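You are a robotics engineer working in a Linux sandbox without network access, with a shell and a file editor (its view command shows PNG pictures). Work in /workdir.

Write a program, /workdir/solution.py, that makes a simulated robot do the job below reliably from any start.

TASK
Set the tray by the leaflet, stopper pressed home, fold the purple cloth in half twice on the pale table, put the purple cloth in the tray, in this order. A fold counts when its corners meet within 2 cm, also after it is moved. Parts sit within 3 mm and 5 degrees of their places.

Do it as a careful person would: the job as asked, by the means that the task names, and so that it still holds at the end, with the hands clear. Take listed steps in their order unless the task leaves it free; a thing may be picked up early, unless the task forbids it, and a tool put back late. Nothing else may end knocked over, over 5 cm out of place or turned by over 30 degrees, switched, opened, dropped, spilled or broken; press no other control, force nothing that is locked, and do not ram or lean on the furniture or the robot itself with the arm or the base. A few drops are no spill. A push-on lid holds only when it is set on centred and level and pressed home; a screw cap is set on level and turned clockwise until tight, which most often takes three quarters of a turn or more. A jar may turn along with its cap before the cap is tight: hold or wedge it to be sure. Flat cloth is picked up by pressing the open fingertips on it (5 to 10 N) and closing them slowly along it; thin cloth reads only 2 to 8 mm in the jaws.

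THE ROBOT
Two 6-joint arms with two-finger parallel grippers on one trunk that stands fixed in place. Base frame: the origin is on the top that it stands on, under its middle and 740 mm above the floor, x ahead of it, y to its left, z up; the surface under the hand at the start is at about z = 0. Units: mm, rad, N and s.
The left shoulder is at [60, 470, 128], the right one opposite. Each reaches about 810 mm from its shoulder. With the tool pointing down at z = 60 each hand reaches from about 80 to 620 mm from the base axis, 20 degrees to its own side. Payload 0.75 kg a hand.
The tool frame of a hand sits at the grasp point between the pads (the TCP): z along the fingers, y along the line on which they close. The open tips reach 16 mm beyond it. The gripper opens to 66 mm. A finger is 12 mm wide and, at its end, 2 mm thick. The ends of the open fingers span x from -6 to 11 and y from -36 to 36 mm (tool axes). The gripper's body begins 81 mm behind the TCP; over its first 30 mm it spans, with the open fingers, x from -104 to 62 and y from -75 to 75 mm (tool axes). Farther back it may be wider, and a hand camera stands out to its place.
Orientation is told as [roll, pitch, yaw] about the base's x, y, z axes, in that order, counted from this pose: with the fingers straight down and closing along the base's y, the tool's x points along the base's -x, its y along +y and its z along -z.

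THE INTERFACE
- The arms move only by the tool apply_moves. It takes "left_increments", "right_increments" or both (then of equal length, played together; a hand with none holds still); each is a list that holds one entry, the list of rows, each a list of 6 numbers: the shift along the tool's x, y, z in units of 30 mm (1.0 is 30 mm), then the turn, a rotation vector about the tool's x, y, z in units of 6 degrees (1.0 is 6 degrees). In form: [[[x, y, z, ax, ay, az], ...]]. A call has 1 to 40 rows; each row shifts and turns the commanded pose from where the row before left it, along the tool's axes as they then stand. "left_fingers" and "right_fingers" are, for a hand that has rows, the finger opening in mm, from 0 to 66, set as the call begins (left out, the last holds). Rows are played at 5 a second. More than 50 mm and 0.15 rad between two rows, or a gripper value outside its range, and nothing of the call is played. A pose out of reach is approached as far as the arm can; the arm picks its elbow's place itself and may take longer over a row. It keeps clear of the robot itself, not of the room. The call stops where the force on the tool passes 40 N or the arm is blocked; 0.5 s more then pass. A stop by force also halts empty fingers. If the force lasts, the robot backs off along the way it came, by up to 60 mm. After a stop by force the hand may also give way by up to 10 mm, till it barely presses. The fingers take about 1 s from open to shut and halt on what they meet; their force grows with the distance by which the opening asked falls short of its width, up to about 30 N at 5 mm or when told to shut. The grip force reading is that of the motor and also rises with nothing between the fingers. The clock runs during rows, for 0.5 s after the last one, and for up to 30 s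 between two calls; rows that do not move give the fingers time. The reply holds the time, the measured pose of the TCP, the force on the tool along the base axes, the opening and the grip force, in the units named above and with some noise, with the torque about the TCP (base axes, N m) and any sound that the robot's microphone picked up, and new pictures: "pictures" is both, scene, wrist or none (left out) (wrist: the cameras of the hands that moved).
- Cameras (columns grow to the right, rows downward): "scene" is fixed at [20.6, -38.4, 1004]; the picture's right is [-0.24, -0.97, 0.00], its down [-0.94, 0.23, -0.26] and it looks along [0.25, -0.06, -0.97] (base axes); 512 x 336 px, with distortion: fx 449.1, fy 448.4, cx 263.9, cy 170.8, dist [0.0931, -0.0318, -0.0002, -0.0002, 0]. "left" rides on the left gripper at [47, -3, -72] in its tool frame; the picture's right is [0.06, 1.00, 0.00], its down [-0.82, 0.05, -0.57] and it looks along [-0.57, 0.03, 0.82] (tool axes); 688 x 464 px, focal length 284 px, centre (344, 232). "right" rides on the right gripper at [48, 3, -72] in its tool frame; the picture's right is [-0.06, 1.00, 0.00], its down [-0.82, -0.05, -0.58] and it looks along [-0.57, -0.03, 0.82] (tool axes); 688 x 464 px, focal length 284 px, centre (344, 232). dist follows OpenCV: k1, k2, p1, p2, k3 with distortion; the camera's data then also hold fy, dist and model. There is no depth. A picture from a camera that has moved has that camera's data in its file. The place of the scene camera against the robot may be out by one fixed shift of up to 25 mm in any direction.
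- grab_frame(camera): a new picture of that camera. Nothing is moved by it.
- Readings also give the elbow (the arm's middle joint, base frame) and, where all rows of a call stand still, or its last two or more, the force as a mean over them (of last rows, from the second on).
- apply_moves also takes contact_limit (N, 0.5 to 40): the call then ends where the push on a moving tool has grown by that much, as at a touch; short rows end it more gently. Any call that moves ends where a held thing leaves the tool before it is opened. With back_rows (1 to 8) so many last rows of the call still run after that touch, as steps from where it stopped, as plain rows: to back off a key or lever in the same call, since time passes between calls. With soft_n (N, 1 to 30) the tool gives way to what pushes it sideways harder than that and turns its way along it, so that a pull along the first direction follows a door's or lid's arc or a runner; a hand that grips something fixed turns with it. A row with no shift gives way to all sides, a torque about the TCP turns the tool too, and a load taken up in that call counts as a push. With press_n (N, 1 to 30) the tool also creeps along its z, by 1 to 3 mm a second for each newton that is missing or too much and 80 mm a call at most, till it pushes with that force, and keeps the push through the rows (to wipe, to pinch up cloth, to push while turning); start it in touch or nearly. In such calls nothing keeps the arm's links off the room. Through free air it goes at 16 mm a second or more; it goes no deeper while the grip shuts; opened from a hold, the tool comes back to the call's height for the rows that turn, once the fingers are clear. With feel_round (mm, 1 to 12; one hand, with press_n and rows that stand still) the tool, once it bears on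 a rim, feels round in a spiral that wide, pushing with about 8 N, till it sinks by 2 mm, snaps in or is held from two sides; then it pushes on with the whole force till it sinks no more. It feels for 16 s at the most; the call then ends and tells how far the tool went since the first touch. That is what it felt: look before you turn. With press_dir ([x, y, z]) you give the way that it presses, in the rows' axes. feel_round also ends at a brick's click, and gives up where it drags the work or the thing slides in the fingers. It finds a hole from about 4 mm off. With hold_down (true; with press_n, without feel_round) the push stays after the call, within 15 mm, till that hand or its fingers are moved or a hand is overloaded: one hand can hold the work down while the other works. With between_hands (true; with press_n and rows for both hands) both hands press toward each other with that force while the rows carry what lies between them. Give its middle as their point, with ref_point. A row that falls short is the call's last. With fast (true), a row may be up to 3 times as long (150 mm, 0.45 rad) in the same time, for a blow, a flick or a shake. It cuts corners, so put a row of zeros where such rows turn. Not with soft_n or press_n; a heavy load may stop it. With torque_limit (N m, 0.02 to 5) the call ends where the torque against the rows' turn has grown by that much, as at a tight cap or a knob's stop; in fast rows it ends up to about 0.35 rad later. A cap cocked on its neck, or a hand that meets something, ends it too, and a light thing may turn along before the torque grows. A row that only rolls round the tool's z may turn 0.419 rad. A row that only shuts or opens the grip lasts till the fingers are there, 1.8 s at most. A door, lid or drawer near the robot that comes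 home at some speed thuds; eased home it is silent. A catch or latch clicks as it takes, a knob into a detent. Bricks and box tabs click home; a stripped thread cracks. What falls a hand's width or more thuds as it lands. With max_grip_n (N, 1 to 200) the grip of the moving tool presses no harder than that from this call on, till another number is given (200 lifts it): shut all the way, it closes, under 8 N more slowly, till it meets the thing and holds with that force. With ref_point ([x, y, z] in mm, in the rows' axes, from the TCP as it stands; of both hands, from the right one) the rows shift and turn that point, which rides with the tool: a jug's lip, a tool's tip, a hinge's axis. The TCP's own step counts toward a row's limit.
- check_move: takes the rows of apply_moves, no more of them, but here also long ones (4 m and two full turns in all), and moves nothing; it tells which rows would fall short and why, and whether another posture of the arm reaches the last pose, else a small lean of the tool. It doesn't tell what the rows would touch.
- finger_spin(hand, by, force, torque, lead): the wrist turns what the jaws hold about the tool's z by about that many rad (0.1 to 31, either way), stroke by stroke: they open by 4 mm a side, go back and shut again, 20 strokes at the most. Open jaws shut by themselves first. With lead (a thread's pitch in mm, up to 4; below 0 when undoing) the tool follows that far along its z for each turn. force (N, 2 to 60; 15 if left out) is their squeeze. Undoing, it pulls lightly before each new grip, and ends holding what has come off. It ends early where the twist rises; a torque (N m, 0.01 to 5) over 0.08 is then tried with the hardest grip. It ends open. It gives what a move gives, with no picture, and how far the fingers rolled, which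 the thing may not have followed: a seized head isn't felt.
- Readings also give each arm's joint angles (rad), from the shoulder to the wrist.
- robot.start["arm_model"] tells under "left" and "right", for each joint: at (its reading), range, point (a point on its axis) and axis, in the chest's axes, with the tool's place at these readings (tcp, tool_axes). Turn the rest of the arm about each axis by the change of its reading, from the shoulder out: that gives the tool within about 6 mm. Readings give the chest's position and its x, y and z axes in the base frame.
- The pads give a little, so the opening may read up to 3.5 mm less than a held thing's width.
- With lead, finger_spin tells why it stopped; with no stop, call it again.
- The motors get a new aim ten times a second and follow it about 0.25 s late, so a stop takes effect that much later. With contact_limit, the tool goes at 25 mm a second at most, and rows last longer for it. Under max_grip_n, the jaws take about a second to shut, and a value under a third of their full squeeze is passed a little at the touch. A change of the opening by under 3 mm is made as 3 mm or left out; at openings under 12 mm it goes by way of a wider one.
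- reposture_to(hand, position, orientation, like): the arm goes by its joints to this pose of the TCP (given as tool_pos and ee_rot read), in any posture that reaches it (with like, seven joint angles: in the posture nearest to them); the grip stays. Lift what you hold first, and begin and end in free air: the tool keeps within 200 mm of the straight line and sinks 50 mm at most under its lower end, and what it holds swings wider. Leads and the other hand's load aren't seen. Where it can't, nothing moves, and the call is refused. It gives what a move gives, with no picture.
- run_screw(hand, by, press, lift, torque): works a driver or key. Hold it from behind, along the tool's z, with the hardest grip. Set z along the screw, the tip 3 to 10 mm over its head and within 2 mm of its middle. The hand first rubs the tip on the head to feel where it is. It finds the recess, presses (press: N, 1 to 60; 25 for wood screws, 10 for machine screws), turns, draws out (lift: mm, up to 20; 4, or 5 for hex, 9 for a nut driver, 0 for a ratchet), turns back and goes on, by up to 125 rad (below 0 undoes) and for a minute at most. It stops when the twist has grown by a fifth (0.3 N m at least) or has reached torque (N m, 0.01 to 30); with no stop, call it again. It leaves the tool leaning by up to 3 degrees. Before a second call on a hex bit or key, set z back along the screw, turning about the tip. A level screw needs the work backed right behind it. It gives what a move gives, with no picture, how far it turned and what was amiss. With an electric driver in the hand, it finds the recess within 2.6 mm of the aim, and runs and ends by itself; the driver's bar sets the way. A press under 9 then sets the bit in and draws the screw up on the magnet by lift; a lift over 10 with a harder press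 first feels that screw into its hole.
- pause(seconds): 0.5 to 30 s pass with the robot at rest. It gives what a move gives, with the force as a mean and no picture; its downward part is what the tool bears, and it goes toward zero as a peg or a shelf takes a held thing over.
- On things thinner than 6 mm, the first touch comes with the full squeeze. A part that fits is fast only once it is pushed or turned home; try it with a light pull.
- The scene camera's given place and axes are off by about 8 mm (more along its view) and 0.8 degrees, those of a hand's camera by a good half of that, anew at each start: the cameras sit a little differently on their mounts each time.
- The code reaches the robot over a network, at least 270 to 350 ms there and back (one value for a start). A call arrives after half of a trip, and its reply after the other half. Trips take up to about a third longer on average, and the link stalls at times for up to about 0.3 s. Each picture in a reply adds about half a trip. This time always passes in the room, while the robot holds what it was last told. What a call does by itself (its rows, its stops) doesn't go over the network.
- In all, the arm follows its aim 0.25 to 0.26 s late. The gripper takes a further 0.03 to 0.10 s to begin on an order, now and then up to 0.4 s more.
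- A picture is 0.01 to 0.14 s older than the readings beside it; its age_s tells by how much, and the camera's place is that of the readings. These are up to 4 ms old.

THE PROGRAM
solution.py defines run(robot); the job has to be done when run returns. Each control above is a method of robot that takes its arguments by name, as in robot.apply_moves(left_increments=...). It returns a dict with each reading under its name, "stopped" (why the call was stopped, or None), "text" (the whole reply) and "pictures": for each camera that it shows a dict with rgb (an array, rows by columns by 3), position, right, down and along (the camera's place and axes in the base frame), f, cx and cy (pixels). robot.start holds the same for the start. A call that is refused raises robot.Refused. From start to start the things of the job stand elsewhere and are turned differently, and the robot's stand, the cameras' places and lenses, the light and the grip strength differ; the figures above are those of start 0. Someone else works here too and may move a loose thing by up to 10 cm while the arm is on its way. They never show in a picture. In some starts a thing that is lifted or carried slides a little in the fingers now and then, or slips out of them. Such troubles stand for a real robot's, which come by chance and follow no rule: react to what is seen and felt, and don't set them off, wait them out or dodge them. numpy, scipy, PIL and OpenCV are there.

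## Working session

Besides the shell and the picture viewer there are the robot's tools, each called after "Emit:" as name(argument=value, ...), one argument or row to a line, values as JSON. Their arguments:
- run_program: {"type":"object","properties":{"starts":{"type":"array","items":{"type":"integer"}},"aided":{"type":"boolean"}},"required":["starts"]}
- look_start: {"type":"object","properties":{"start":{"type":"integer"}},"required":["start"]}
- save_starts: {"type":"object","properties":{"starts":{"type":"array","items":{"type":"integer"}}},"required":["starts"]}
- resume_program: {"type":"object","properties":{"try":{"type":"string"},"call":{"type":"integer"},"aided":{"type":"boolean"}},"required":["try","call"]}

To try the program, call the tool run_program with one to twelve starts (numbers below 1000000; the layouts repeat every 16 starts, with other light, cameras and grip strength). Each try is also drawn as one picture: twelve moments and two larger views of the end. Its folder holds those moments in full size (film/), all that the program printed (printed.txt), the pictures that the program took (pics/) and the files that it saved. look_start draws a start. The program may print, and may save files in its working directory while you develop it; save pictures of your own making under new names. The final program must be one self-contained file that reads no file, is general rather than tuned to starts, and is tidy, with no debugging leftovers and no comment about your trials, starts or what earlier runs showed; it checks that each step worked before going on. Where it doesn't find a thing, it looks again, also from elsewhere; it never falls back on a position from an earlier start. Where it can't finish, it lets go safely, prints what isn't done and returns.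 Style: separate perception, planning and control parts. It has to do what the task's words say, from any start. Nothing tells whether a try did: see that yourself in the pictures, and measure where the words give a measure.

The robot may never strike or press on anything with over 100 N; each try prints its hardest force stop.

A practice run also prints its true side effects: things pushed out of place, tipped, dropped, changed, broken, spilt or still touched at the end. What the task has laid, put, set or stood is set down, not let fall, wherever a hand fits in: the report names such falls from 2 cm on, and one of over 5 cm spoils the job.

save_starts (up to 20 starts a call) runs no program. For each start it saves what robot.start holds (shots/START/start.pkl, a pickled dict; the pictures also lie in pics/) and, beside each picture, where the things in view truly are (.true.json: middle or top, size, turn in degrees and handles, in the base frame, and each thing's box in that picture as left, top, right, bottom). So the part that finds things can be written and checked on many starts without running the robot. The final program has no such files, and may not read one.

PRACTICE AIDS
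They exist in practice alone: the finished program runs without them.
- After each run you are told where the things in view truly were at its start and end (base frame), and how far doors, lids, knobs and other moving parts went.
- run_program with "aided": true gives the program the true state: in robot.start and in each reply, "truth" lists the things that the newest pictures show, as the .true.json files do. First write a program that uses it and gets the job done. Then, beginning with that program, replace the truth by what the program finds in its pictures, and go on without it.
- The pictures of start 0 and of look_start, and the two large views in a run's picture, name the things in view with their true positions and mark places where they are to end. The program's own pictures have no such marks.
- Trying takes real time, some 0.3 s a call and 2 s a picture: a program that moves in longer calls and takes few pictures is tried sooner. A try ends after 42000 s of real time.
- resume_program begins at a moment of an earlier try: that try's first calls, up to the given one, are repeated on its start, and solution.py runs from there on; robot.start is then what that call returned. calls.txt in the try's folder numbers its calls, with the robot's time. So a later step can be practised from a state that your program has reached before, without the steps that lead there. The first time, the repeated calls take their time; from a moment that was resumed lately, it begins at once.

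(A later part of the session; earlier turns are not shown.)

```bash
cd /workdir; for s in 128 138 135 134; do echo == $s; grep -v -E " (held|changed|holding|angles) " runs/089_start$s/log.txt | cut -c1-170 | head -48; done
```

```text
== 128
9 t=29 cal True Leaflet(foot=np.float64(502.0), slant=np.float64(0.0800000000000003)) 291 [0.8 2.8]
9 t=29 found flask [437 13.9 36] tilt 1 sup 0.69 | err [1.8 -1.1 0.3] 0
9 t=29 found stopper [317 234 21.7] tilt 0 sup 0.70 | err [0.3 -0.1 0.7] 0
9 t=29 found bowl [395 179 25.1] tilt 12 sup 0.74 | err [0.6 -0.6 0.1] 12
9 t=29 plan flask (right -1.76 21 False 1.05 [0.1 0.2 -1.0] [365 -471 44] 0)
11 t=52 seen right flask [436 14.1 36] tilt 0 sup 0.74 | err [0.9 -0.9 0.0] 0 last 0.737
19 t=65 gripped [0.4 2.8 1.6] 20 29.6
23 t=77 seat small ring [365 -472 14.5] tilt 0 sup 0.74 [0.4 -0.6 1.5]
28 t=85 rim 6 [0.6 -0.5 6.2] 3.3
29 t=86 rim 3 [0.5 -0.3 4.0] 4.4
31 t=89 lowered [0.2 -0.2 -1.7] [-2.2 -0.5 7.8] 20
32 t=89 pressedlook [0.0 0.1 -0.1] 0.738
38 t=102 check flask [366 -472 44] tilt 0 sup 0.80 | err [-0.1 -1.4 -0.3] 0 [0.5 -0.4 -1.8]
38 t=102 plan stopper (left -0.37 25 False -0.785 [-0.0 -0.0 -1.0] [150 40 11.0] 0)
42 t=112 seen left stopper [317 234 22.3] tilt 0 sup 0.69 | err [0.4 0.1 1.3] 0 last 0.653
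50 t=124 gripped [-0.1 -1.0 1.0] 23 29.7
55 t=134 lowered [0.7 0.6 -0.2] [0.6 -3.4 9.8] 23
56 t=134 pressedlook [0.2 -0.2 -0.1] 0.602
62 t=145 check stopper [151 41 12.0] tilt 0 sup 0.56 | err [0.6 -0.8 1.0] 0 [-215 514 -69]
62 t=145 plan stopper (right -0.531 25 False 1.31 [0.0 0.0 -1.0] [366 -472 81] 0)
66 t=165 seen right stopper [151 42 11.2] tilt 0 sup 0.60 | err [0.6 -0.4 0.2] 0 last 0.601
75 t=179 gripped [0.3 -2.7 -2.2] 0 23.9
75 t=179 take failed [0.3 -2.7 -2.2] 0
81 t=190 check stopper [144 54 11.0] tilt 0 sup 0.14 | err [-94 -0.8 -0.0] 180 [-222 527 -70]
99 t=253 found stopper [237 55 11.9] tilt 180 sup 0.64 | err [-0.6 -0.0 0.9] 180
99 t=253 found bowl [395 179 25.0] tilt 12 sup 0.74 | err [1.1 -0.8 -0.0] 12
99 t=253 plan stopper (right -4.24 25 False 0.785 [0.5 0.5 -0.7] [190 0.0 12.3] 1.57)
103 t=288 seen right stopper [239 54 11.0] tilt 180 sup 0.64 | err [1.0 -0.5 0.0] 180 last 0.632
111 t=301 gripped [-0.2 -0.3 -1.2] 23.4 30.2
116 t=314 lowered [0.0 -0.1 1.9] [0.0 -0.4 6.4] 23
117 t=314 pressedlook [-0.1 0.1 0.8] 0.625
123 t=328 check stopper [190 0.7 12.3] tilt 86 sup 0.61 | err [-0.2 -1.3 -0.7] 90 [-175 472 -69]
123 t=328 plan stopper (left -3.3 25 False -0.87 [0.5 -0.6 -0.6] [150 40 11.0] 0)
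126 t=346 seen left stopper [191 0.0 12.7] tilt 90 sup 0.68 | err [0.9 -2.0 -0.3] 90 last 0.671
131 t=356 gripped [-0.5 -0.6 -0.1] 23 29.8
136 t=371 lowered [0.3 1.7 -0.2] [5.8 -4.1 12.7] 23
137 t=371 pressedlook [-0.0 -0.0 -0.5] 0.591
143 t=386 check stopper [150 42 12.1] tilt 0 sup 0.49 | err [-0.2 -0.5 1.1] 0 [-215 513 -69]
143 t=386 plan stopper (right -0.521 25 False 1.31 [0.0 0.0 -1.0] [365 -472 81] 0)
147 t=407 seen right stopper [150 41 11.0] tilt 0 sup 0.59 | err [-0.1 -0.5 0.0] 0 last 0.586
155 t=420 gripped [0.2 0.5 -0.4] 23 30.6
159 t=433 seat flask [366 -472 44] tilt 0 sup 0.79 | err [-0.1 -1.4 0.0] 0 [0.7 -0.9 0.0]
166 t=443 rim 6 [-0.3 -0.0 6.6] 3
167 t=445 lowered [0.7 -0.6 1.3] [0.1 1.8 15.6] 23
168 t=445 pressedlook [0.0 0.0 0.2] 0.641
174 t=457 check stopper [366 -472 83] tilt 0 sup 0.75 | err [-0.0 -1.5 0.0] 0 [0.1 -0.0 2.0]
178 t=466   [snd] heard: snap
178 t=466 pressed [3.4 -0.4 -0.6] [-2.0 0.0 28.5] 1.32 True
== 138
9 t=28 cal True Leaflet(foot=np.float64(534.0), slant=np.float64(0.04000000000000026)) 313 [0.8 2.6]
9 t=28 found flask [392 312 46] tilt 1 sup 0.77 | err [5.0 -2.7 2.2] 0
9 t=28 found stopper [333 248 23.3] tilt 1 sup 0.71 | err [6.5 -2.2 2.3] 0
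9 t=28 found bowl [325 85 22.7] tilt 1 sup 0.61 | err [5.5 -1.1 1.7] 0
9 t=28 plan flask (left -0.0446 36 False -0.785 [0.0 0.0 -1.0] [150 40 36] 0)
13 t=56 seen left flask [392 312 45] tilt 0 sup 0.73 | err [5.1 -2.8 1.1] 0 last 0.726
20 t=66 gripped [0.1 0.5 -1.7] 34.6 31
25 t=77 lowered [-0.3 -0.9 -0.2] [-0.6 -1.1 4.8] 34.6
26 t=77 pressedlook [0.0 0.0 -0.0] 0.597
32 t=88 check flask [150 39 36] tilt 0 sup 0.71 | err [5.6 -1.5 0.0] 0 [-291 486 -8.0]
32 t=88 plan flask (right -0.0532 36 False 1.31 [0.0 0.0 -1.0] [440 -447 44] 0)
36 t=103 seen right flask [149 40 38] tilt 0 sup 0.70 | err [5.0 -0.4 1.9] 0 last 0.685
45 t=116 gripped [0.0 0.1 0.6] 33.8 30.8
58 t=156 found flask [236 64 18.4] tilt 90 sup 0.75 | err [5.9 -1.5 0.4] 90
58 t=156 found stopper [332 248 23.3] tilt 3 sup 0.70 | err [6.3 -1.8 2.3] 0
58 t=156 found bowl [325 84 21.9] tilt 1 sup 0.66 | err [6.2 -1.7 0.9] 0
58 t=156 plan flask (left -3.36 36 False -2.18 [-0.4 -0.6 -0.7] [150 40 36] 0)
63 t=186 seen left flask [235 64 18.2] tilt 90 sup 0.73 | err [4.8 -2.3 0.2] 90 last 0.738
72 t=200 gripped [-1.1 0.3 0.6] 34.6 30.7
77 t=213 lowered [-0.5 0.7 -0.3] [0.9 -0.5 4.9] 34.6
78 t=213 pressedlook [-0.4 -0.0 -0.5] 0.628
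83 t=222 check flask [149 40 36] tilt 0 sup 0.69 | err [4.4 -2.0 0.0] 0 [-292 488 -8.0]
83 t=222 plan flask (right -0.0532 36 False 1.31 [0.0 0.0 -1.0] [441 -448 44] 0)
87 t=239 seen right flask [149 41 38] tilt 0 sup 0.70 | err [4.3 -0.7 2.1] 0 last 0.695
93 t=249 gripped [0.3 0.1 -0.6] 34.7 31.4
97 t=261 seat small ring [440 -449 14.5] tilt 0 sup 0.72 [-0.9 -1.4 1.5]
104 t=271 rim 6 [0.7 -0.2 9.4] 12.5
110 t=279 rim 6 [-0.2 0.4 10.2] 15.2
114 t=284 rim 6 [0.8 -0.8 8.2] 3.1
119 t=290 rim 6 [-0.5 -1.1 9.9] 11.8
122 t=295 rim 6 [1.2 -0.1 9.3] 5.8
128 t=302 rim 6 [2.3 -0.2 10.9] 17.9
134 t=310 rim 6 [-0.8 1.4 6.3] 2.7
135 t=311 rim 3 [-0.5 1.1 3.4] 3.8
136 t=313 lowered [-1.1 0.9 -0.5] [1.0 1.0 3.2] 34.6
137 t=313 pressedlook [-0.0 -0.1 -0.3] 0.683
143 t=324 check flask [440 -450 44] tilt 0 sup 0.77 | err [2.1 -2.3 0.2] 0 [-0.4 -1.4 -1.3]
143 t=324 plan stopper (left -0.375 25 False -0.785 [-0.0 0.0 -1.0] [150 40 11.0] 0)
147 t=334 seen left stopper [332 248 23.9] tilt 0 sup 0.70 | err [6.1 -2.2 2.9] 0 last 0.684
151 t=340 gripped [-0.9 -0.3 -0.6] 23.6 31.2
156 t=349 lowered [0.6 -0.4 -0.4] [0.6 -1.2 6.5] 23.6
157 t=349 pressedlook [0.3 -0.0 -0.3] 0.605
163 t=360 check stopper [151 40 11.8] tilt 0 sup 0.55 | err [5.8 -1.1 0.8] 0 [-289 490 -69]
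163 t=360 plan stopper (right -0.494 25 False 1.31 [0.0 0.0 -1.0] [440 -450 81] 0)
167 t=379 seen right stopper [150 41 14.1] tilt 0 sup 0.53 | err [4.9 0.4 3.1] 0 last 0.515
173 t=389 gripped [0.6 -0.1 -1.0] 23.6 30.9
177 t=401 seat flask [440 -450 44] tilt 0 sup 0.75 | err [1.9 -2.2 0.2] 0 [-0.1 0.1 0.0]
184 t=411 rim 6 [0.9 1.1 6.6] 3.3
== 135
9 t=28 cal True Leaflet(foot=np.float64(480.0), slant=np.float64(-0.009999999999999787)) 283 [0.8 2.6]
9 t=28 found flask [330 152 37] tilt 3 sup 0.48 | err [-4.4 9.2 0.7] 0
9 t=28 found stopper [275 293 19.5] tilt 1 sup 0.71 | err [-6.7 6.1 -1.5] 0
9 t=28 found bowl [163 302 26.7] tilt 1 sup 0.75 | err [-7.2 2.3 -2.3] 0
9 t=28 plan flask (left -1.81 21 False 0.524 [-0.0 0.0 -1.0] [150 -40 36] 0)
17 t=64 pinch (left) 40 (([0.9 -2.3 -0.4] 7)) 4.3 (1.4) (1.4)
31 t=114 found flask [331 150 36] tilt 0 sup 0.76 | err [-3.4 7.4 0.1] 0
31 t=114 found stopper [275 293 19.8] tilt 4 sup 0.70 | err [-7.1 6.1 -1.2] 0
31 t=114 found bowl [163 302 26.4] tilt 0 sup 0.76 | err [-7.2 2.1 -2.6] 0
31 t=114 plan flask (left -0.0145 36 False -0.785 [0.0 -0.0 -1.0] [150 40 36] 0)
35 t=135 seen left flask [330 150 36] tilt 0 sup 0.72 | err [-3.5 7.5 0.0] 0 last 0.705
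43 t=147 gripped [0.9 0.3 -0.6] 34.3 32.6
49 t=158 lowered [0.6 0.1 -1.3] [-0.5 1.3 13.5] 34.3
50 t=158 pressedlook [-0.1 -0.0 0.1] 0.662
56 t=169 check flask [150 40 36] tilt 0 sup 0.73 | err [-0.5 2.5 0.0] 0 [-221 456 -8.0]
56 t=169 plan flask (right -0.062 36 False 1.31 [0.0 0.0 -1.0] [371 -416 44] 0)
60 t=184 seen right flask [150 40 36] tilt 0 sup 0.69 | err [-1.1 2.6 0.0] 0 last 0.674
69 t=198 gripped [2.7 0.5 1.5] 34.8 33.2
73 t=209 seat small ring [371 -416 11.5] tilt 0 sup 0.71 [-0.3 0.1 -1.5]
80 t=220 rim 6 [0.2 0.1 8.9] 14.2
86 t=228 rim 6 [1.7 1.2 10.9] 21.9
91 t=234 rim 6 [0.7 -0.0 7.5] 2.4
92 t=236 rim 3 [1.0 0.2 4.8] 2.8
98 t=244 rim 6 [0.2 -1.5 9.9] 12.7
104 t=252 rim 6 [0.5 0.4 9.1] 8.4
108 t=258 rim 6 [0.9 -1.1 9.0] 8.7
114 t=265 rim 6 [0.2 0.4 9.8] 14.7
118 t=273 seat small ring [371 -416 11.5] tilt 0 sup 0.71 [-0.1 -0.1 0.0]
125 t=284 rim 6 [-1.1 0.0 6.6] 3
126 t=285 rim 3 [-1.2 0.5 3.7] 3.1
127 t=287 lowered [-1.1 0.3 -0.5] [1.2 0.9 7.1] 34.8
128 t=287 pressedlook [-0.6 -0.1 -0.1] 0.731
134 t=297 check flask [371 -416 42] tilt 0 sup 0.78 | err [12.5 7.9 -1.9] 0 [-0.6 0.3 -0.4]
134 t=297 plan stopper (left -0.608 25 False -0.524 [-0.1 0.0 -1.0] [150 40 11.0] 0)
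138 t=307 seen left stopper [275 293 20.2] tilt 0 sup 0.70 | err [-7.1 6.0 -0.8] 0 last 0.665
146 t=318 gripped [1.0 -0.9 0.1] 23.2 33.3
151 t=328 lowered [-1.4 -1.7 -0.2] [-0.4 -0.8 3.1] 23.2
152 t=328 pressedlook [0.0 -0.0 -0.0] 0.656
158 t=339 check stopper [149 38 11.0] tilt 0 sup 0.59 | err [-1.2 2.6 0.0] 0 [-222 454 -68]
158 t=339 plan stopper (right -0.557 25 False 1.31 [0.0 0.0 -1.0] [371 -416 79] 0)
162 t=357 seen right stopper [148 38 11.0] tilt 0 sup 0.54 | err [-1.6 3.2 0.0] 0 last 0.528
170 t=370 gripped [-0.8 0.2 0.1] 23 33
174 t=381 seat flask [371 -416 42] tilt 0 sup 0.78 | err [12.7 8.0 -1.9] 0 [0.1 0.1 0.0]
179 t=389 rim 6 [0.3 0.8 5.7] 4.4
180 t=391 lowered [0.4 0.7 0.4] [0.6 -1.2 11.4] 23
181 t=391 pressedlook [0.1 -0.1 -0.4] 0.574
187 t=402 check stopper [371 -415 82] tilt 0 sup 0.73 | err [11.6 7.6 -1.1] 0 [-0.1 0.6 2.8]
194 t=414   [snd] heard: snap
== 134
9 t=28 cal True Leaflet(foot=np.float64(484.0), slant=np.float64(-0.009999999999999787)) 328 [0.8 2.8]
9 t=28 found flask [333 103 36] tilt 1 sup 0.79 | err [1.2 -0.9 0.3] 0
9 t=28 found stopper [291 247 21.1] tilt 1 sup 0.72 | err [0.6 -1.3 0.1] 0
9 t=28 found bowl [150 268 25.5] tilt 13 sup 0.65 | err [0.9 -1.5 0.5] 12
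9 t=28 plan flask (right -1.03 36 False 1.05 [0.2 0.3 -0.9] [335 -444 44] 0)
13 t=56 seen right flask [334 104 36] tilt 0 sup 0.72 | err [2.4 0.1 0.0] 0 last 0.725
20 t=67 gripped [0.3 0.7 2.6] 34.3 32.8
24 t=80 seat small ring [336 -444 13.0] tilt 0 sup 0.68 [0.2 0.4 0.0]
28 t=87 rim 6 [2.3 0.9 11.1] 21.8
34 t=94 rim 6 [3.4 0.4 11.7] 17.4
38 t=100 rim 6 [1.2 1.3 11.4] 14.2
40 t=102 rim 6 [2.6 -0.1 9.6] 8.9
46 t=110 rim 6 [2.2 1.0 10.7] 15.1
52 t=118 rim 6 [2.1 -0.3 10.7] 12
58 t=125 rim 6 [2.7 1.4 9.6] 9.6
62 t=134 seat small ring [338 -443 14.5] tilt 0 sup 0.62 [2.7 0.4 1.5]
68 t=144 rim 6 [1.9 0.3 9.3] 13.1
74 t=152 rim 6 [1.6 -0.1 9.5] 10
78 t=157 rim 6 [0.2 0.6 10.3] 11.2
84 t=165 rim 6 [1.1 -0.1 9.1] 8
90 t=173 rim 6 [2.0 0.4 9.0] 8.3
93 t=177 rim 6 [2.6 0.4 9.2] 6.9
99 t=184 rim 6 [0.7 0.5 8.5] 8.4
103 t=193 seat small ring [340 -444 14.5] tilt 0 sup 0.65 [1.3 -0.1 0.0]
110 t=204 rim 6 [-1.1 0.2 6.8] 3.9
111 t=205 rim 3 [-0.8 0.4 3.6] 3.5
113 t=207 lowered [-0.5 0.8 -1.3] [-5.0 -2.0 13.6] 34.3
114 t=207 pressedlook [-2.2 -0.0 1.4] 0.719
120 t=220 check flask [341 -443 43] tilt 0 sup 0.75 | err [1.8 -0.5 -1.0] 0 [1.1 1.1 -2.5]
120 t=220 plan stopper (left -0.451 25 False -0.785 [0.0 -0.0 -1.0] [150 -40 11.0] 0)
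124 t=231 seen left stopper [290 246 21.4] tilt 0 sup 0.70 | err [0.4 -1.5 0.4] 0 last 0.684
132 t=243 gripped [-0.2 0.1 -0.4] 23.1 33.6
137 t=253 lowered [0.5 0.5 1.2] [1.6 -5.3 16.0] 23.1
138 t=253 pressedlook [-0.2 -0.2 0.5] 0.558
144 t=264 check stopper [151 -39 11.8] tilt 0 sup 0.66 | err [0.7 -2.3 0.8] 0 [-190 403 -68]
144 t=264 plan stopper (right -0.543 25 False 1.31 [0.0 0.0 -1.0] [341 -443 80] 0)
148 t=283 seen right stopper [152 -38 11.0] tilt 0 sup 0.62 | err [2.2 -1.3 0.0] 0 last 0.61
153 t=291 gripped [0.5 -0.2 -0.5] 23.1 32.8
157 t=302 seat flask [341 -443 43] tilt 0 sup 0.74 | err [1.8 -1.0 -1.0] 0 [0.0 -0.5 0.0]
161 t=309 rim 6 [1.0 -0.1 7.5] 3
162 t=310 lowered [1.8 -0.3 1.6] [-2.1 -0.3 14.3] 23.1
163 t=310 pressedlook [0.1 0.1 -0.3] 0.595
169 t=322 check stopper [341 -443 83] tilt 0 sup 0.69 | err [2.2 0.1 0.2] 0 [0.4 0.1 3.2]
176 t=334   [snd] heard: snap
176 t=334 pressed [2.6 -0.1 -1.5] [-1.4 -0.9 29.5] 1.61 True
180 t=342 check stopper [341 -443 82] tilt 0 sup 0.71 | err [2.0 0.2 1.3] 0 [0.2 0.2 2.3]
180 t=342 plan bowl (left -0.708 57.5 False -1.05 [0.1 0.2 -1.0] [150 -40 21.0] 0)
184 t=352 seen left bowl [147 267 25.4] tilt 0 sup 0.63 | err [-2.5 -1.9 0.4] 13 last 0.656
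```

```bash
cd /workdir; for s in 128 138 134; do echo == $s; grep -E -B5 -A3 "stop\]|cannot reach" runs/089_start$s/log.txt | cut -c1-260 | head -14; done
```

```text
== 128
182 t=475 check stopper [366 -472 82] tilt 0 sup 0.76 | err [-0.1 -1.9 1.0] 0 [0.1 0.5 1.0]
182 t=475 plan bowl (left -0.275 57.5 False -1.05 [0.0 0.0 -1.0] [150 40 21.0] 0)
186 t=486 seen left bowl [395 180 25.6] tilt 13 sup 0.75 | err [0.6 -0.2 0.6] 12 last 0.743
194 t=498 gripped [-0.5 -2.0 2.6] 56.5 30.3
195 t=500 held [0.4 0.3 0.5] [-0.2 -0.0 0.0] 0.643
196 t=503   [stop] stopped in row 10 (left hand): the held thing left the tool; the commanded pose is now the measured one ()
196 t=503 SETBACK a move was cut short: stopped in row 10 (left hand): the held thing left the tool; the commanded pose is now the measured one
215 t=566 found bowl [163 31 27.8] tilt 70 sup 0.73 | err [-0.5 -0.8 0.8] 71
215 t=566 plan bowl (right -3.25 57.5 False 0.437 [0.3 0.1 -1.0] [150 40 21.0] 0)
== 138
32 t=88 check flask [150 39 36] tilt 0 sup 0.71 | err [5.6 -1.5 0.0] 0 [-291 486 -8.0]
32 t=88 plan flask (right -0.0532 36 False 1.31 [0.0 0.0 -1.0] [440 -447 44] 0)
36 t=103 seen right flask [149 40 38] tilt 0 sup 0.70 | err [5.0 -0.4 1.9] 0 last 0.685
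45 t=116 gripped [0.0 0.1 0.6] 33.8 30.8
46 t=118 held [0.6 -0.5 0.8] [0.0 -0.0 0.0] 0.628
47 t=121   [stop] stopped in row 7 (right hand): the held thing left the tool; the commanded pose is now the measured one ()
47 t=121 SETBACK a move was cut short: stopped in row 7 (right hand): the held thing left the tool; the commanded pose is now the measured one
58 t=156 found flask [236 64 18.4] tilt 90 sup 0.75 | err [5.9 -1.5 0.4] 90
58 t=156 found stopper [332 248 23.3] tilt 3 sup 0.70 | err [6.3 -1.8 2.3] 0
== 134
209 t=408 held [0.5 1.3 -0.4] [-8.0 -0.0 -2.7] 0.478
211 t=414 held [-1.1 -1.2 -0.8] [9.3 -0.0 3.2] 0.589
212 t=416 held [-0.1 0.0 -0.1] [0.7 0.0 0.3] 0.607
214 t=419 lowered [-0.2 -0.8 0.6] [4.1 -18.5 2.0] 55.8
215 t=419 pressedlook [-0.4 -0.1 -0.2] 0.626
217 t=422 SETBACK the left hand cannot reach [170. -52.  77.]
228 t=460 found bowl [150 -40 21.8] tilt 2 sup 0.58 | err [1.2 -2.2 0.8] 0
228 t=460 plan bowl (right -0.301 57.5 False 1.31 [0.0 -0.0 -1.0] [244 -437 29.0] 0)
231 t=479 seen right bowl [152 -40 21.0] tilt 0 sup 0.63 | err [2.9 -1.8 0.0] 0 last 0.636
```

```bash
cd /workdir; cat src/70_tray_work.py
```

```text
# =============================================================================
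# Control: setting the tray
# =============================================================================

SURE = 0.42         # support from which a fit is believed
LOOSE = 11.0        # a part that has slid this far in the fingers is set down and taken anew


class TrayWork:
    """Puts flask, stopper and bowl in their places, as the leaflet shows them."""

    def __init__(self, crew, views):
        self.crew, self.rig, self.arms, self.room = crew, crew.rig, crew.arms, crew.room
        self.placed = set()         # the parts that a close look has shown in their seats
        self.misses = []            # the places where a close look did not show the part
        self.last_places = {}       # where each part has last been for certain
        self.stopper_tight = False
        self.cloth_moves = 0
        self.note_parts(views)

    # ---- finding -------------------------------------------------------------

    def note_part(self, views, shape):
        """Records where the views show a part; if they do not show it, it is forgotten."""
        ghosts = [place for place in self.misses if self.missed(place) > 1]
        part = find_part(views, shape, self.room, ghosts, self.last_places.get(shape))
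        if SEATS[shape] in RINGS or SEATS[shape] in self.placed:
            at_home = refit_upright(nearest_views(views, self.home(shape).centre), self.home(shape), 6)
            if at_home.support > max(SURE, part.support - 0.12 if part else 0):
                part = at_home
        self.room.parts.pop(shape, None)
        if part and part.support > 0.2:
            self.room.parts[shape] = part
        if part and part.support > 0.66:
            self.last_places[shape] = part.centre[:2]
        say("found", show(part))  #D

    def note_parts(self, views):
        for shape in SEATS:
            if shape in self.placed:
                self.room.parts[shape] = self.home(shape)
            else:
                self.note_part(views, shape)

    def look_again(self):
        """Surveys the table; from more places if a part has gone missing or does not show well."""
        for thorough in (True,) if self.misses else (False, True):
            self.note_parts(self.crew.survey(thorough))
            if all(shape in self.placed or shape in self.room.parts and self.room.parts[shape].support > 0.5
                   for shape in SEATS):
                return

    def missed(self, place):
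        return sum(dist(place, miss) < 25 for miss in self.misses)

    def home(self, shape):
        seat = self.room.parts[SEATS[shape]]
        foot = seat.top - 10 * UP if shape is STOPPER else seat.foot
        return Part(shape, foot + shape.height / 2 * UP)

    def is_seated(self, part):
        """Whether a part is seen upright in its seat."""
        if part.support < SURE or SEATS[part.shape] not in self.room.parts:
            return False
        off = part.centre - self.home(part.shape).centre
        aside, above, tilt = (5.0, 9.0, 0.25) if part.shape is STOPPER else (8.0, 6.0, 0.08)
        return np.hypot(*off[:2]) < aside and off[2] < above and part.tilt < tilt

    def note_close(self, part):
        """Records a part as a close look shows it."""
        self.room.parts[part.shape] = part
        self.placed.discard(part.shape)
        if part.support >= SURE:
            self.last_places[part.shape] = part.centre[:2]
        if self.is_seated(part):
            self.placed.add(part.shape)

    # ---- taking and putting --------------------------------------------------

    def holds(self, hand, grasp):
        return abs(self.arms[hand].opening + 1.5 - grasp.width) < 4.5

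    def keep_holding(self, hand, grasp):
        if not self.holds(hand, grasp):
            raise Setback("a part has slipped out of the fingers")

    def take(self, hand, part, grasp):
        """Grips and lifts a part. Returns it in tool axes, or None after noting where it is now."""
        arm, shape = self.arms[hand], part.shape
        self.crew.park(OTHER[hand])
        views = self.crew.inspect(hand, grasp.pose, opening=FULL_OPEN)
        seen = refit(views, part)
        if seen.support < 0.62:
            other = fit_any_way(views, shape, part.centre[:2], self.room.level(part.centre[:2]))
            seen = other if other.support > seen.support + 0.04 else seen
        say("seen", hand, show(seen), "last", refit(views[-1:], seen, 2).support)  #D
        if min(seen.support, refit(views[-1:], seen, 2).support) < SURE:
            self.misses.append(part.centre)
            self.look_again()
            return None
        self.note_close(seen)
        if angle_between(seen.axis, part.axis) > 0.2 or shape in self.placed:
            return None
        pose = holding_pose(part.moved(grasp.pose.inverse()), seen, grasp.pose.R)
        near = backed_off(pose, min(shape.height / 2 + 18, 45))
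        self.rig.move({hand: near}, fingers={hand: grasp.opening}, rest=2)
        self.rig.settle({hand: near}, 1.0, 3)
        self.rig.move({hand: pose}, step=8)
        if dist(arm.pose.p, pose.p) < 6:
            self.rig.settle({hand: pose}, 1.2, 2)
        if dist(arm.pose.p, pose.p) < 4:
            held = seen.moved(arm.pose.inverse())
            self.rig.fingers({hand: min(grasp.width + 4, grasp.opening)}, rows=1)
            self.rig.fingers({hand: 0})
            say("gripped", arm.pose.p - pose.p, arm.opening, arm.grip)  #D
            if self.holds(hand, grasp):
                self.rig.move({hand: arm.pose.shifted(25 * UP)}, step=10, pictures="wrist")
            if self.holds(hand, grasp):
                lifted = self.see_held(hand, Part(shape, held.centre * (1, 0, 1), unit(held.axis * (1, 0, 1))))
                if dist(lifted.centre, held.centre) < LOOSE:
                    return lifted
                self.crew.press_down(hand, holding_pose(lifted, seen, arm.pose.R), 1.8)
        say("take failed", arm.pose.p - pose.p, arm.opening)  #D
        self.let_go(hand, grasp)
        self.check(hand, shape)
        return None

    def see_held(self, hand, held):
        """How a part sits in the fingers by now, from the picture of the last move."""
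        seen = held_part(self.rig.picture(hand), held)
        keep(self.rig.picture(hand), "held"); say("held", seen.centre - held.centre, np.degrees(seen.axis - held.axis), seen.support)  #D
        return seen if seen.support > 0.3 else held

    def let_go(self, hand, grasp):
        arm = self.arms[hand]
        self.rig.fingers({hand: min(arm.opening + 8, grasp.opening)}, rows=2)
        self.rig.fingers({hand: grasp.opening}, rows=1)
        self.rig.move({hand: backed_off(arm.pose, 55)}, step=15)

    def past_rim(self, hand, pose, heights):
        """Lowers a held part to some heights over its seat; where it meets the rim, tries a little aside.

        Returns the pose in the seat that it was on the way to when it got through, or None.
        """
        arm = self.arms[hand]
        for shift in [(0, 0), *2.0 * along(pose.yaw + np.radians([0, 180, 60, 240, 120, 300]))]:
            aim = pose.shifted(at(shift, 0))
            self.rig.move({hand: aim.shifted(14 * UP)}, step=4)
            self.rig.settle({hand: aim.shifted(14 * UP)}, 0.6)
            for height in heights:
                if self.rig.move({hand: aim.shifted(height * UP)}, step=4, touching=True):
                    return None
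                say("rim", height, arm.pose.p - aim.p, arm.force[2])  #D
                if arm.pose.p[2] - aim.p[2] > height + 1.7:
                    break
            else:
                return aim
        return None

    def lower(self, hand, held, grasp, target, exactly):
        """Sets a held part down from just above a target until it bears.

        Returns the part in tool axes and how far short of the target it has stopped.
        """
        arm = self.arms[hand]
        for _ in range(3):
            self.keep_holding(hand, grasp)
            self.rig.move({hand: holding_pose(held, target, arm.pose.R).shifted(15 * UP)},
                          step=15, pictures="wrist")
            self.keep_holding(hand, grasp)
            before, held = held, self.see_held(hand, held)
            if dist(before.foot, held.foot) < 3:
                break
        pose = holding_pose(held, target, arm.pose.R)
        if exactly:
            pose = self.past_rim(hand, pose, (6,) if held.shape is STOPPER else (6, 3))
            if pose is None:
                return held, np.inf
        else:
            self.rig.move({hand: pose.shifted(6 * UP)}, step=4)
        height = self.crew.press_down(hand, pose, 1.8)
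        say("lowered", arm.pose.p - pose.p, arm.force, arm.opening)  #D
        pressed = held_part(self.rig.look(hand), held)
        say("pressedlook", pressed.foot - held.foot, pressed.support)  #D
        if held.shape is not STOPPER and pressed.support > SURE and dist(pressed.foot, held.foot) > 6:
            return pressed, dist(pressed.moved(arm.pose).foot, target.foot)
        return held, height

    def put_home(self, hand, held, grasp):
        """Tries to set a held part into its seat. Returns the part in tool axes, and the outcome."""
        arm, shape, kind, first = self.arms[hand], held.shape, SEATS[held.shape], held
        for _ in range(3):
            pose = placement(self.room, arm, held, self.home(shape), grasp.opening)[0]
            if pose is None or angle_between(pose.R[:, 2], -UP) > 0.7 or dist(held.centre, first.centre) > LOOSE:
                break
            seat = refit_upright(self.crew.inspect(hand, pose, held=held), self.room.parts[kind], 14)
            say("seat", show(seat), seat.centre - self.room.parts[kind].centre)  #D
            self.keep_holding(hand, grasp)
            if seat.support < 0.56:
                self.placed.discard(kind)
                break
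            self.room.parts[kind] = seat
            try:
                held, height = self.lower(hand, held, grasp, self.home(shape), True)
            except Setback:
                self.keep_holding(hand, grasp)
                height = np.inf
            if height < (7 if shape is STOPPER else 4) or self.snapped():
                return held, True
            self.rig.move({hand: arm.pose.shifted(15 * UP)}, step=8)
        return held, False

    def put_down(self, hand, held, grasp, targets):
        """Sets a held part on the table at the first target that the arm can reach."""
        arm = self.arms[hand]
        for target in targets:
            pose = placement(self.room, arm, held, target, grasp.opening)[0]
            if pose:
                self.crew.travel(hand, pose.shifted(25 * UP), held)
                return self.lower(hand, held, grasp, target, False)[0]
        raise Setback(f"there is no room to put the {held.shape.name} down")

    def check(self, hand, shape):
        """Looks at a part from where the hand has drawn back to, and from one side."""
        arm = self.arms[hand]
        self.rig.fingers({hand: FULL_OPEN}, rows=2, pictures="wrist")
        views = [self.rig.picture(hand)]
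        keep(views[0], "check")  #D
        stands = [Pose(arm.pose.apply((-20, aside, -15)), arm.pose.R) for aside in (50, -50)]
        views += [self.crew.look(hand, stand) for stand in stands if arm.margin(stand) > 0.05][:2]
        seen = refit(views, self.room.parts[shape])
        say("check", show(seen), seen.centre - self.home(shape).centre)  #D
        self.note_close(seen)
        if seen.support < SURE:
            self.misses.append(seen.centre)
            self.look_again()

    def snapped(self):
        """Whether the stopper has been heard to snap in since it was last taken."""
        self.stopper_tight |= any("snap" in sound for sound in self.rig.sounds)
        return self.stopper_tight

    # ---- the steps -----------------------------------------------------------

    def move_part(self, part, move):
        hand, grasp, shape = move.hand, move.grasp, part.shape
        homeward = dist(move.target.centre, self.home(shape).centre) < 1
        held = self.take(hand, part, grasp)
        if not held:
            return
        if shape is STOPPER:
            self.rig.sounds, self.stopper_tight = [], False
        held, seated = self.put_home(hand, held, grasp) if homeward else (held, False)
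        if not seated:
            spots = relay_spots(self.room, self.arms, shape)
            held = self.put_down(hand, held, grasp, [move.target] * (not homeward)
                                 + [Part.resting(shape, spot, 0) for spot in spots])
        self.room.parts[shape] = held.moved(self.arms[hand].pose)
        self.last_places[shape] = self.arms[hand].tips[:2]
        self.let_go(hand, grasp)
        if homeward and not seated:
            self.look_again()
        else:
            self.check(hand, shape)

    def press_stopper(self):
        """Presses the stopper with the shut finger tips, and feels whether it is home."""
        arm, top = self.arms["right"], self.room.parts[STOPPER].top
        pose = tips_at(top, hand_axes(arm.bearing(top)))
        self.crew.travel("right", pose.shifted(25 * UP), opening=8)
        self.rig.settle({"right": pose.shifted(8 * UP)})
        self.crew.press_down("right", pose, 1.5)
        self.rig.press("right", 26)
        proud = arm.tips[2] - self.home(STOPPER).top[2]
        self.stopper_tight = self.snapped() or proud < 3.2
        say("pressed", arm.pose.p - pose.p, arm.force, proud, self.stopper_tight)  #D
        self.rig.move({"right": pose.shifted(55 * UP)}, step=10)
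        self.check("right", STOPPER)

    def next_part(self):
        """The first part in the leaflet's order that is not yet in its place, or None."""
        return next((shape for shape in SEATS if shape not in self.placed
                     or shape is STOPPER and not self.snapped()), None)

    def under_cloth(self, part, move):
        """Whether the cloth hides a part, lies on it or is in the way of the fingers."""
        if not part:
            return True
        rim = part.centre[:2] + (part.shape.radius + 10) * along(np.linspace(0, 2 * np.pi, 16))
        around = np.mean(self.room.cloth.distance(at_level(rim, 3)) < 2)
        return around > 0.4 or around > 0 and (not move or move.grasp.in_cloth or move.merit < -2
                                               or part.support < 0.55 or self.missed(part.centre))

    def advance(self, shape, move_cloth):
        """Does the next thing that a part needs."""
        if shape in self.placed:
            return self.press_stopper()
        part = self.room.parts.get(shape)
        move = part and plan_move(self.room, self.arms, part, self.home(shape))
        say("plan", shape.name, move and (move.hand, move.merit, move.grasp.width, move.grasp.in_cloth, move.grasp.pose.yaw, move.grasp.pose.R[:, 2], move.target.centre, move.target.tilt))  #D
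        if self.under_cloth(part, move) and self.cloth_moves < 4:
            self.cloth_moves, self.misses = self.cloth_moves + 1, []
            move_cloth(part)
            self.look_again()
        elif move:
            try:
                self.move_part(part, move)
            except Setback:
                if self.arms[move.hand].shut:
                    self.last_places[shape] = self.arms[move.hand].tips[:2]
                raise
        else:
            self.misses += [part.centre] if part else []
            raise Setback(f"the {shape.name} cannot be " + ("taken" if part else "found"))

    def set_tray(self, move_cloth):
        """Works through the leaflet. `move_cloth` takes the cloth off a part."""
        if any(shape not in self.room.parts or self.room.parts[shape].support < 0.3 for shape in SEATS):
            self.look_again()
        upset = False
        for _ in range(30):
            shape = self.next_part()
            if shape is None:
                return
            try:
                if upset:
                    self.crew.put_everything_down()
                    self.look_again()
                upset = False
                self.advance(shape, move_cloth)
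            except Setback:
                say("SETBACK", sys.exc_info()[1])  #D
                upset = True
        raise Unfinished(f"the {shape.name} is not in its place")

    def confirm(self):
        """Whether a close look shows all three parts in their seats. Others are struck off."""
        middle = (self.room.parts[SMALL_RING].centre + self.room.parts[LARGE_RING].centre)[:2] / 2
        yaw, arm = self.room.tray.yaw, self.arms["right"]
        stands = [leaning(self.room, arm, at(middle - 75 * along(yaw + swerve), 150), hand_axes(yaw + swerve))
                  for swerve in (0.6, 0.0, -0.6)]
        views = [self.crew.look("right", stand, opening=FULL_OPEN) for stand in stands]
        for shape in SEATS:
            seen = refit_upright(views, self.home(shape), 8)
            say("confirm", show(seen), seen.centre - self.home(shape).centre)  #D
            if seen.support < SURE:
                self.placed.discard(shape)
        return self.next_part() is None
```

Emit:
run_program(
  starts=[129,140,144,152,154,157,150,147],
  aided=true,
)

```text
start 129: the program ran to its end; ended at 1213 s after 430 calls; force stops 0; side effects: none; picture: runs/090_start129/film.png
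truly, at the start (base frame, mm): compress tray middle [357.0, -372.0, 11.0], turned -82.0 degrees; teal flask middle [449.0, 25.0, 36.0], turned 4.0 degrees; dipping bowl middle [330.0, 74.0, 21.0], turned -16.0 degrees; cork stopper middle [321.0, 239.0, 21.0], turned -88.0 degrees; purple cloth middle [376.0, -6.0, 21.0], its own corners [[395.0, 30.0, 1.0], [414.0, -93.0, 1.0], [374.0, 37.0, 5.0], [337.0, 88.0, 49.0]], 23% lying open; pale table top [335.0, -60.0, 0.0], turned -90.0 degrees; tray top [351.0, -327.0, 8.0], turned -82.0 degrees; small board middle [311.0, 238.0, 10.0], turned -88.0 degrees; leaflet middle [615.0, -41.0, 133.0], turned -91.0 degrees; yellow t-shirt middle [323.0, 445.0, 35.0], its own corners (two of the hem, then the upper outer ends) [[262.0, 443.0, 2.0], [320.0, 448.0, 1.0], [357.0, 352.0, 1.0], [280.0, 516.0, 1.0]], the middle of its top edge [407.0, 431.0, 2.0], 19% lying open
truly, at the end (base frame, mm): compress tray middle [357.0, -372.0, 11.0], turned -82.0 degrees; teal flask middle [423.0, -466.0, 44.0], turned -56.0 degrees; dipping bowl middle [326.0, -479.0, 29.0], turned -30.0 degrees; cork stopper middle [423.0, -466.0, 81.0], turned 135.0 degrees; purple cloth middle [352.0, -320.0, 11.0], its own corners [[281.0, -257.0, 13.0], [284.0, -252.0, 11.0], [281.0, -253.0, 9.0], [277.0, -262.0, 11.0]], 26% lying open; pale table top [335.0, -60.0, 0.0], turned -90.0 degrees; tray top [352.0, -327.0, 8.0], turned -82.0 degrees; small board middle [310.0, 239.0, 10.0], turned -88.0 degrees

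start 140: the program ran to its end; ended at 760 s after 305 calls; force stops 0; side effects: none; picture: runs/090_start140/film.png
truly, at the start (base frame, mm): compress tray middle [351.0, -408.0, 11.0], turned -72.0 degrees; teal flask middle [387.0, 21.0, 36.0], turned 102.0 degrees; dipping bowl middle [246.0, 214.0, 29.0], turned 7.0 degrees; cork stopper middle [317.0, 187.0, 21.0], turned -79.0 degrees; purple cloth middle [371.0, -74.0, 19.0], its own corners [[392.0, -30.0, 1.0], [415.0, -149.0, 1.0], [367.0, -34.0, 39.0], [349.0, 47.0, 1.0]], 24% lying open; pale table top [335.0, -110.0, 0.0], turned -90.0 degrees; tray top [337.0, -365.0, 8.0], turned -72.0 degrees; small board middle [307.0, 185.0, 10.0], turned -79.0 degrees; leaflet middle [624.0, -122.0, 133.0], turned -88.0 degrees; yellow t-shirt middle [324.0, 395.0, 35.0], its own corners (two of the hem, then the upper outer ends) [[263.0, 393.0, 2.0], [320.0, 398.0, 1.0], [357.0, 302.0, 1.0], [280.0, 466.0, 1.0]], the middle of its top edge [407.0, 381.0, 2.0], 19% lying open
truly, at the end (base frame, mm): compress tray middle [351.0, -408.0, 11.0], turned -72.0 degrees; teal flask middle [433.0, -488.0, 44.0], turned 43.0 degrees; dipping bowl middle [340.0, -519.0, 29.0], turned -23.0 degrees; cork stopper middle [433.0, -488.0, 81.0], turned 175.0 degrees; purple cloth middle [342.0, -365.0, 11.0], its own corners [[390.0, -281.0, 9.0], [380.0, -277.0, 12.0], [385.0, -277.0, 11.0], [394.0, -284.0, 16.0]], 27% lying open; pale table top [335.0, -110.0, 0.0], turned -90.0 degrees; tray top [337.0, -365.0, 8.0], turned -72.0 degrees; yellow t-shirt middle [324.0, 395.0, 35.0], its own corners (two of the hem, then the upper outer ends) [[263.0, 393.0, 2.0], [320.0, 398.0, 1.0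], [357.0, 302.0, 1.0], [280.0, 466.0, 1.0]], the middle of its top edge [407.0, 381.0, 2.0], 19% lying open; small board middle [307.0, 185.0, 10.0], turned -79.0 degrees; leaflet middle [624.0, -122.0, 133.0], turned -88.0 degrees

start 144: the program ran to its end; ended at 980 s after 377 calls; force stops 0; side effects: none; picture: runs/090_start144/film.png
truly, at the start (base frame, mm): compress tray middle [321.0, -365.0, 11.0], turned -94.0 degrees; teal flask middle [435.0, 15.0, 36.0], turned 173.0 degrees; dipping bowl middle [394.0, 180.0, 25.0], turned 92.0 degrees; cork stopper middle [317.0, 234.0, 21.0], turned -66.0 degrees; purple cloth middle [379.0, -24.0, 21.0], its own corners [[407.0, 13.0, 3.0], [388.0, -100.0, 1.0], [336.0, 37.0, 21.0], [369.0, 98.0, 2.0]], 22% lying open; pale table top [335.0, -60.0, 0.0], turned -90.0 degrees; tray top [324.0, -320.0, 8.0], turned -94.0 degrees; small board middle [308.0, 230.0, 10.0], turned -66.0 degrees; leaflet middle [593.0, -53.0, 133.0], turned -95.0 degrees; yellow t-shirt middle [323.0, 445.0, 35.0], its own corners (two of the hem, then the upper outer ends) [[262.0, 443.0, 2.0], [320.0, 448.0, 1.0], [357.0, 352.0, 1.0], [280.0, 516.0, 1.0]], the middle of its top edge [407.0, 431.0, 2.0], 19% lying open
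truly, at the end (base frame, mm): compress tray middle [321.0, -364.0, 11.0], turned -94.0 degrees; teal flask middle [367.0, -469.0, 44.0], turned 70.0 degrees; dipping bowl middle [269.0, -463.0, 29.0], turned -43.0 degrees; cork stopper middle [367.0, -469.0, 81.0], turned -167.0 degrees; purple cloth middle [321.0, -313.0, 11.0], its own corners [[392.0, -245.0, 9.0], [396.0, -249.0, 12.0], [389.0, -253.0, 9.0], [390.0, -242.0, 9.0]], 27% lying open; pale table top [335.0, -60.0, 0.0], turned -90.0 degrees; tray top [324.0, -319.0, 8.0], turned -94.0 degrees; yellow t-shirt middle [323.0, 445.0, 35.0], its own corners (two of the hem, then the upper outer ends) [[262.0, 443.0, 2.0], [320.0, 448.0, 1.0], [357.0, 352.0, 1.0], [280.0, 516.0, 1.0]], the middle of its top edge [407.0, 431.0, 2.0], 19% lying open; small board middle [307.0, 231.0, 10.0], turned -66.0 degrees

start 152: the program ran to its end; ended at 797 s after 307 calls; force stops 0; side effects: none; picture: runs/090_start152/film.png
truly, at the start (base frame, mm): compress tray middle [332.0, -377.0, 11.0], turned -99.0 degrees; teal flask middle [454.0, -149.0, 36.0], turned -117.0 degrees; dipping bowl middle [176.0, 245.0, 21.0], turned 144.0 degrees; cork stopper middle [359.0, 259.0, 21.0], turned -89.0 degrees; purple cloth middle [405.0, -44.0, 20.0], its own corners [[431.0, 1.0, 3.0], [444.0, -118.0, 1.0], [374.0, 3.0, 26.0], [368.0, 70.0, 3.0]], 24% lying open; pale table top [335.0, -60.0, 0.0], turned -90.0 degrees; tray top [339.0, -332.0, 8.0], turned -99.0 degrees; small board middle [349.0, 259.0, 10.0], turned -89.0 degrees; leaflet middle [614.0, -38.0, 133.0], turned -94.0 degrees; yellow t-shirt middle [323.0, 445.0, 35.0], its own corners (two of the hem, then the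 upper outer ends) [[262.0, 443.0, 2.0], [320.0, 448.0, 1.0], [357.0, 352.0, 1.0], [280.0, 516.0, 1.0]], the middle of its top edge [407.0, 431.0, 2.0], 19% lying open
truly, at the end (base frame, mm): compress tray middle [332.0, -377.0, 11.0], turned -99.0 degrees; teal flask middle [366.0, -486.0, 44.0], turned -162.0 degrees; dipping bowl middle [271.0, -471.0, 29.0], turned 99.0 degrees; cork stopper middle [366.0, -486.0, 81.0], turned 151.0 degrees; purple cloth middle [335.0, -324.0, 11.0], its own corners [[276.0, -245.0, 15.0], [279.0, -246.0, 14.0], [273.0, -244.0, 10.0], [272.0, -252.0, 9.0]], 26% lying open; pale table top [335.0, -60.0, 0.0], turned -90.0 degrees; tray top [339.0, -333.0, 8.0], turned -99.0 degrees; yellow t-shirt middle [323.0, 445.0, 35.0], its own corners (two of the hem, then the upper outer ends) [[262.0, 443.0, 2.0], [320.0, 448.0, 1.0], [357.0, 352.0, 1.0], [280.0, 516.0, 1.0]], the middle of its top edge [407.0, 431.0, 2.0], 19% lying open; small board middle [347.0, 260.0, 10.0], turned -89.0 degrees

start 154: the program ran to its end; ended at 2212 s after 772 calls; force stops 0; side effects: none; picture: runs/090_start154/film.png
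truly, at the start (base frame, mm): compress tray middle [357.0, -367.0, 11.0], turned -71.0 degrees; teal flask middle [387.0, 315.0, 44.0], turned -94.0 degrees; dipping bowl middle [319.0, 86.0, 21.0], turned -27.0 degrees; cork stopper middle [326.0, 250.0, 21.0], turned -77.0 degrees; purple cloth middle [381.0, -8.0, 21.0], its own corners [[395.0, 35.0, 3.0], [408.0, -83.0, 1.0], [328.0, 22.0, 43.0], [338.0, 103.0, 44.0]], 21% lying open; pale table top [335.0, -60.0, 0.0], turned -90.0 degrees; tray top [343.0, -324.0, 8.0], turned -71.0 degrees; small board middle [317.0, 247.0, 10.0], turned -77.0 degrees; leaflet middle [625.0, -62.0, 133.0], turned -92.0 degrees; yellow t-shirt middle [324.0, 445.0, 35.0], its own corners (two of the hem, then the upper outer ends) [[263.0, 443.0, 2.0], [320.0, 448.0, 1.0], [357.0, 352.0, 1.0], [280.0, 516.0, 1.0]], the middle of its top edge [407.0, 431.0, 2.0], 19% lying open
truly, at the end (base frame, mm): compress tray middle [357.0, -367.0, 11.0], turned -71.0 degrees; teal flask middle [439.0, -446.0, 44.0], turned 131.0 degrees; dipping bowl middle [347.0, -478.0, 29.0], turned -116.0 degrees; cork stopper middle [439.0, -446.0, 81.0], turned -136.0 degrees; purple cloth middle [383.0, -12.0, 9.0], its own corners [[394.0, 126.0, 1.0], [443.0, 124.0, 13.0], [447.0, -148.0, 10.0], [437.0, -127.0, 1.0]], 36% lying open; pale table top [335.0, -60.0, 0.0], turned -90.0 degrees; tray top [343.0, -324.0, 8.0], turned -71.0 degrees; yellow t-shirt middle [324.0, 445.0, 35.0], its own corners (two of the hem, then the upper outer ends) [[263.0, 443.0, 2.0], [320.0, 448.0, 1.0], [357.0, 352.0, 1.0], [280.0, 516.0, 1.0]], the middle of its top edge [407.0, 431.0, 2.0], 19% lying open; small board middle [315.0, 248.0, 10.0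], turned -77.0 degrees
Not done: folding the cloth and putting it in the tray (the cloth is not folded twice and in the tray).

start 157: the program ran to its end; ended at 849 s after 331 calls; force stops 0; side effects: none; picture: runs/090_start157/film.png
truly, at the start (base frame, mm): compress tray middle [342.0, -385.0, 11.0], turned -85.0 degrees; teal flask middle [389.0, -100.0, 36.0], turned -127.0 degrees; dipping bowl middle [417.0, 54.0, 21.0], turned -152.0 degrees; cork stopper middle [354.0, 244.0, 21.0], turned -88.0 degrees; purple cloth middle [362.0, -15.0, 20.0], its own corners [[383.0, 25.0, 1.0], [370.0, -79.0, 1.0], [313.0, 38.0, 23.0], [337.0, 105.0, 1.0]], 24% lying open; pale table top [335.0, -60.0, 0.0], turned -90.0 degrees; tray top [339.0, -340.0, 8.0], turned -85.0 degrees; small board middle [344.0, 244.0, 10.0], turned -88.0 degrees; leaflet middle [620.0, -60.0, 133.0], turned -90.0 degrees; yellow t-shirt middle [324.0, 445.0, 35.0], its own corners (two of the hem, then the upper outer ends) [[263.0, 443.0, 2.0], [320.0, 448.0, 1.0], [357.0, 352.0, 1.0], [280.0, 516.0, 1.0]], the middle of its top edge [407.0, 431.0, 2.0], 19% lying open
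truly, at the end (base frame, mm): compress tray middle [343.0, -384.0, 11.0], turned -85.0 degrees; teal flask middle [404.0, -481.0, 44.0], turned 116.0 degrees; dipping bowl middle [307.0, -489.0, 29.0], turned 39.0 degrees; cork stopper middle [404.0, -481.0, 81.0], turned 149.0 degrees; purple cloth middle [333.0, -328.0, 11.0], its own corners [[258.0, -263.0, 14.0], [262.0, -260.0, 11.0], [260.0, -263.0, 10.0], [256.0, -272.0, 9.0]], 26% lying open; pale table top [335.0, -60.0, 0.0], turned -90.0 degrees; tray top [339.0, -339.0, 8.0], turned -85.0 degrees; small board middle [343.0, 245.0, 10.0], turned -88.0 degrees

start 150: the program ran to its end; ended at 2217 s after 852 calls; force stops 0; side effects: none; picture: runs/090_start150/film.png
truly, at the start (base frame, mm): compress tray middle [289.0, -339.0, 11.0], turned -94.0 degrees; teal flask middle [332.0, 104.0, 36.0], turned 133.0 degrees; dipping bowl middle [150.0, 269.0, 25.0], turned 61.0 degrees; cork stopper middle [290.0, 248.0, 21.0], turned -93.0 degrees; purple cloth middle [324.0, -19.0, 17.0], its own corners [[377.0, -7.0, 3.0], [376.0, -104.0, 1.0], [297.0, 26.0, 27.0], [298.0, 79.0, 4.0]], 25% lying open; pale table top [285.0, -60.0, 0.0], turned -90.0 degrees; tray top [293.0, -294.0, 8.0], turned -94.0 degrees; small board middle [280.0, 248.0, 10.0], turned -93.0 degrees; leaflet middle [578.0, -62.0, 133.0], turned -89.0 degrees; yellow t-shirt middle [274.0, 445.0, 35.0], its own corners (two of the hem, then the upper outer ends) [[213.0, 443.0, 2.0], [270.0, 448.0, 1.0], [307.0, 352.0, 1.0], [230.0, 516.0, 1.0]], the middle of its top edge [357.0, 431.0, 2.0], 19% lying open
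truly, at the end (base frame, mm): compress tray middle [289.0, -340.0, 11.0], turned -95.0 degrees; teal flask middle [334.0, -446.0, 44.0], turned 178.0 degrees; dipping bowl middle [237.0, -438.0, 29.0], turned 10.0 degrees; cork stopper middle [334.0, -446.0, 81.0], turned 163.0 degrees; purple cloth middle [378.0, -14.0, 9.0], its own corners [[441.0, -136.0, 1.0], [446.0, -126.0, 12.0], [436.0, 137.0, 1.0], [358.0, 20.0, 1.0]], 36% lying open; pale table top [285.0, -60.0, 0.0], turned -90.0 degrees; tray top [293.0, -295.0, 8.0], turned -95.0 degrees; yellow t-shirt middle [274.0, 445.0, 35.0], its own corners (two of the hem, then the upper outer ends) [[213.0, 443.0, 2.0], [270.0, 448.0, 1.0], [307.0, 352.0, 1.0], [230.0, 516.0, 1.0]], the middle of its top edge [357.0, 431.0, 2.0], 19% lying open; small board middle [280.0, 249.0, 10.0], turned -93.0 degrees
Not done: folding the cloth and putting it in the tray (time).

start 147: the program ran to its end; ended at 2210 s after 784 calls; force stops 0; side effects: none; picture: runs/090_start147/film.png
truly, at the start (base frame, mm): compress tray middle [347.0, -368.0, 11.0], turned -87.0 degrees; teal flask middle [365.0, 183.0, 44.0], turned 147.0 degrees; dipping bowl middle [443.0, 32.0, 21.0], turned 80.0 degrees; cork stopper middle [338.0, 238.0, 21.0], turned -93.0 degrees; purple cloth middle [350.0, 4.0, 19.0], its own corners [[378.0, 50.0, 1.0], [365.0, -74.0, 1.0], [311.0, 62.0, 22.0], [327.0, 128.0, 2.0]], 23% lying open; pale table top [335.0, -60.0, 0.0], turned -90.0 degrees; tray top [344.0, -323.0, 8.0], turned -87.0 degrees; small board middle [328.0, 239.0, 10.0], turned -93.0 degrees; leaflet middle [616.0, -51.0, 133.0], turned -92.0 degrees; yellow t-shirt middle [323.0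, 445.0, 35.0], its own corners (two of the hem, then the upper outer ends) [[262.0, 443.0, 2.0], [320.0, 448.0, 1.0], [357.0, 352.0, 1.0], [280.0, 516.0, 1.0]], the middle of its top edge [407.0, 431.0, 2.0], 19% lying open
truly, at the end (base frame, mm): compress tray middle [347.0, -368.0, 11.0], turned -87.0 degrees; teal flask middle [405.0, -467.0, 44.0], turned 87.0 degrees; dipping bowl middle [308.0, -472.0, 29.0], turned 7.0 degrees; cork stopper middle [405.0, -467.0, 81.0], turned 164.0 degrees; purple cloth middle [373.0, -24.0, 10.0], its own corners [[422.0, -156.0, 1.0], [432.0, -128.0, 1.0], [434.0, 115.0, 8.0], [289.0, 35.0, 1.0]], 37% lying open; pale table top [335.0, -60.0, 0.0], turned -90.0 degrees; tray top [344.0, -323.0, 8.0], turned -87.0 degrees; yellow t-shirt middle [323.0, 445.0, 35.0], its own corners (two of the hem, then the upper outer ends) [[262.0, 443.0, 2.0], [320.0, 448.0, 1.0], [357.0, 352.0, 1.0], [280.0, 516.0, 1.0]], the middle of its top edge [407.0, 431.0, 2.0], 19% lying open; small board middle [327.0, 240.0, 10.0], turned -93.0 degrees
Not done: folding the cloth and putting it in the tray (time).
```

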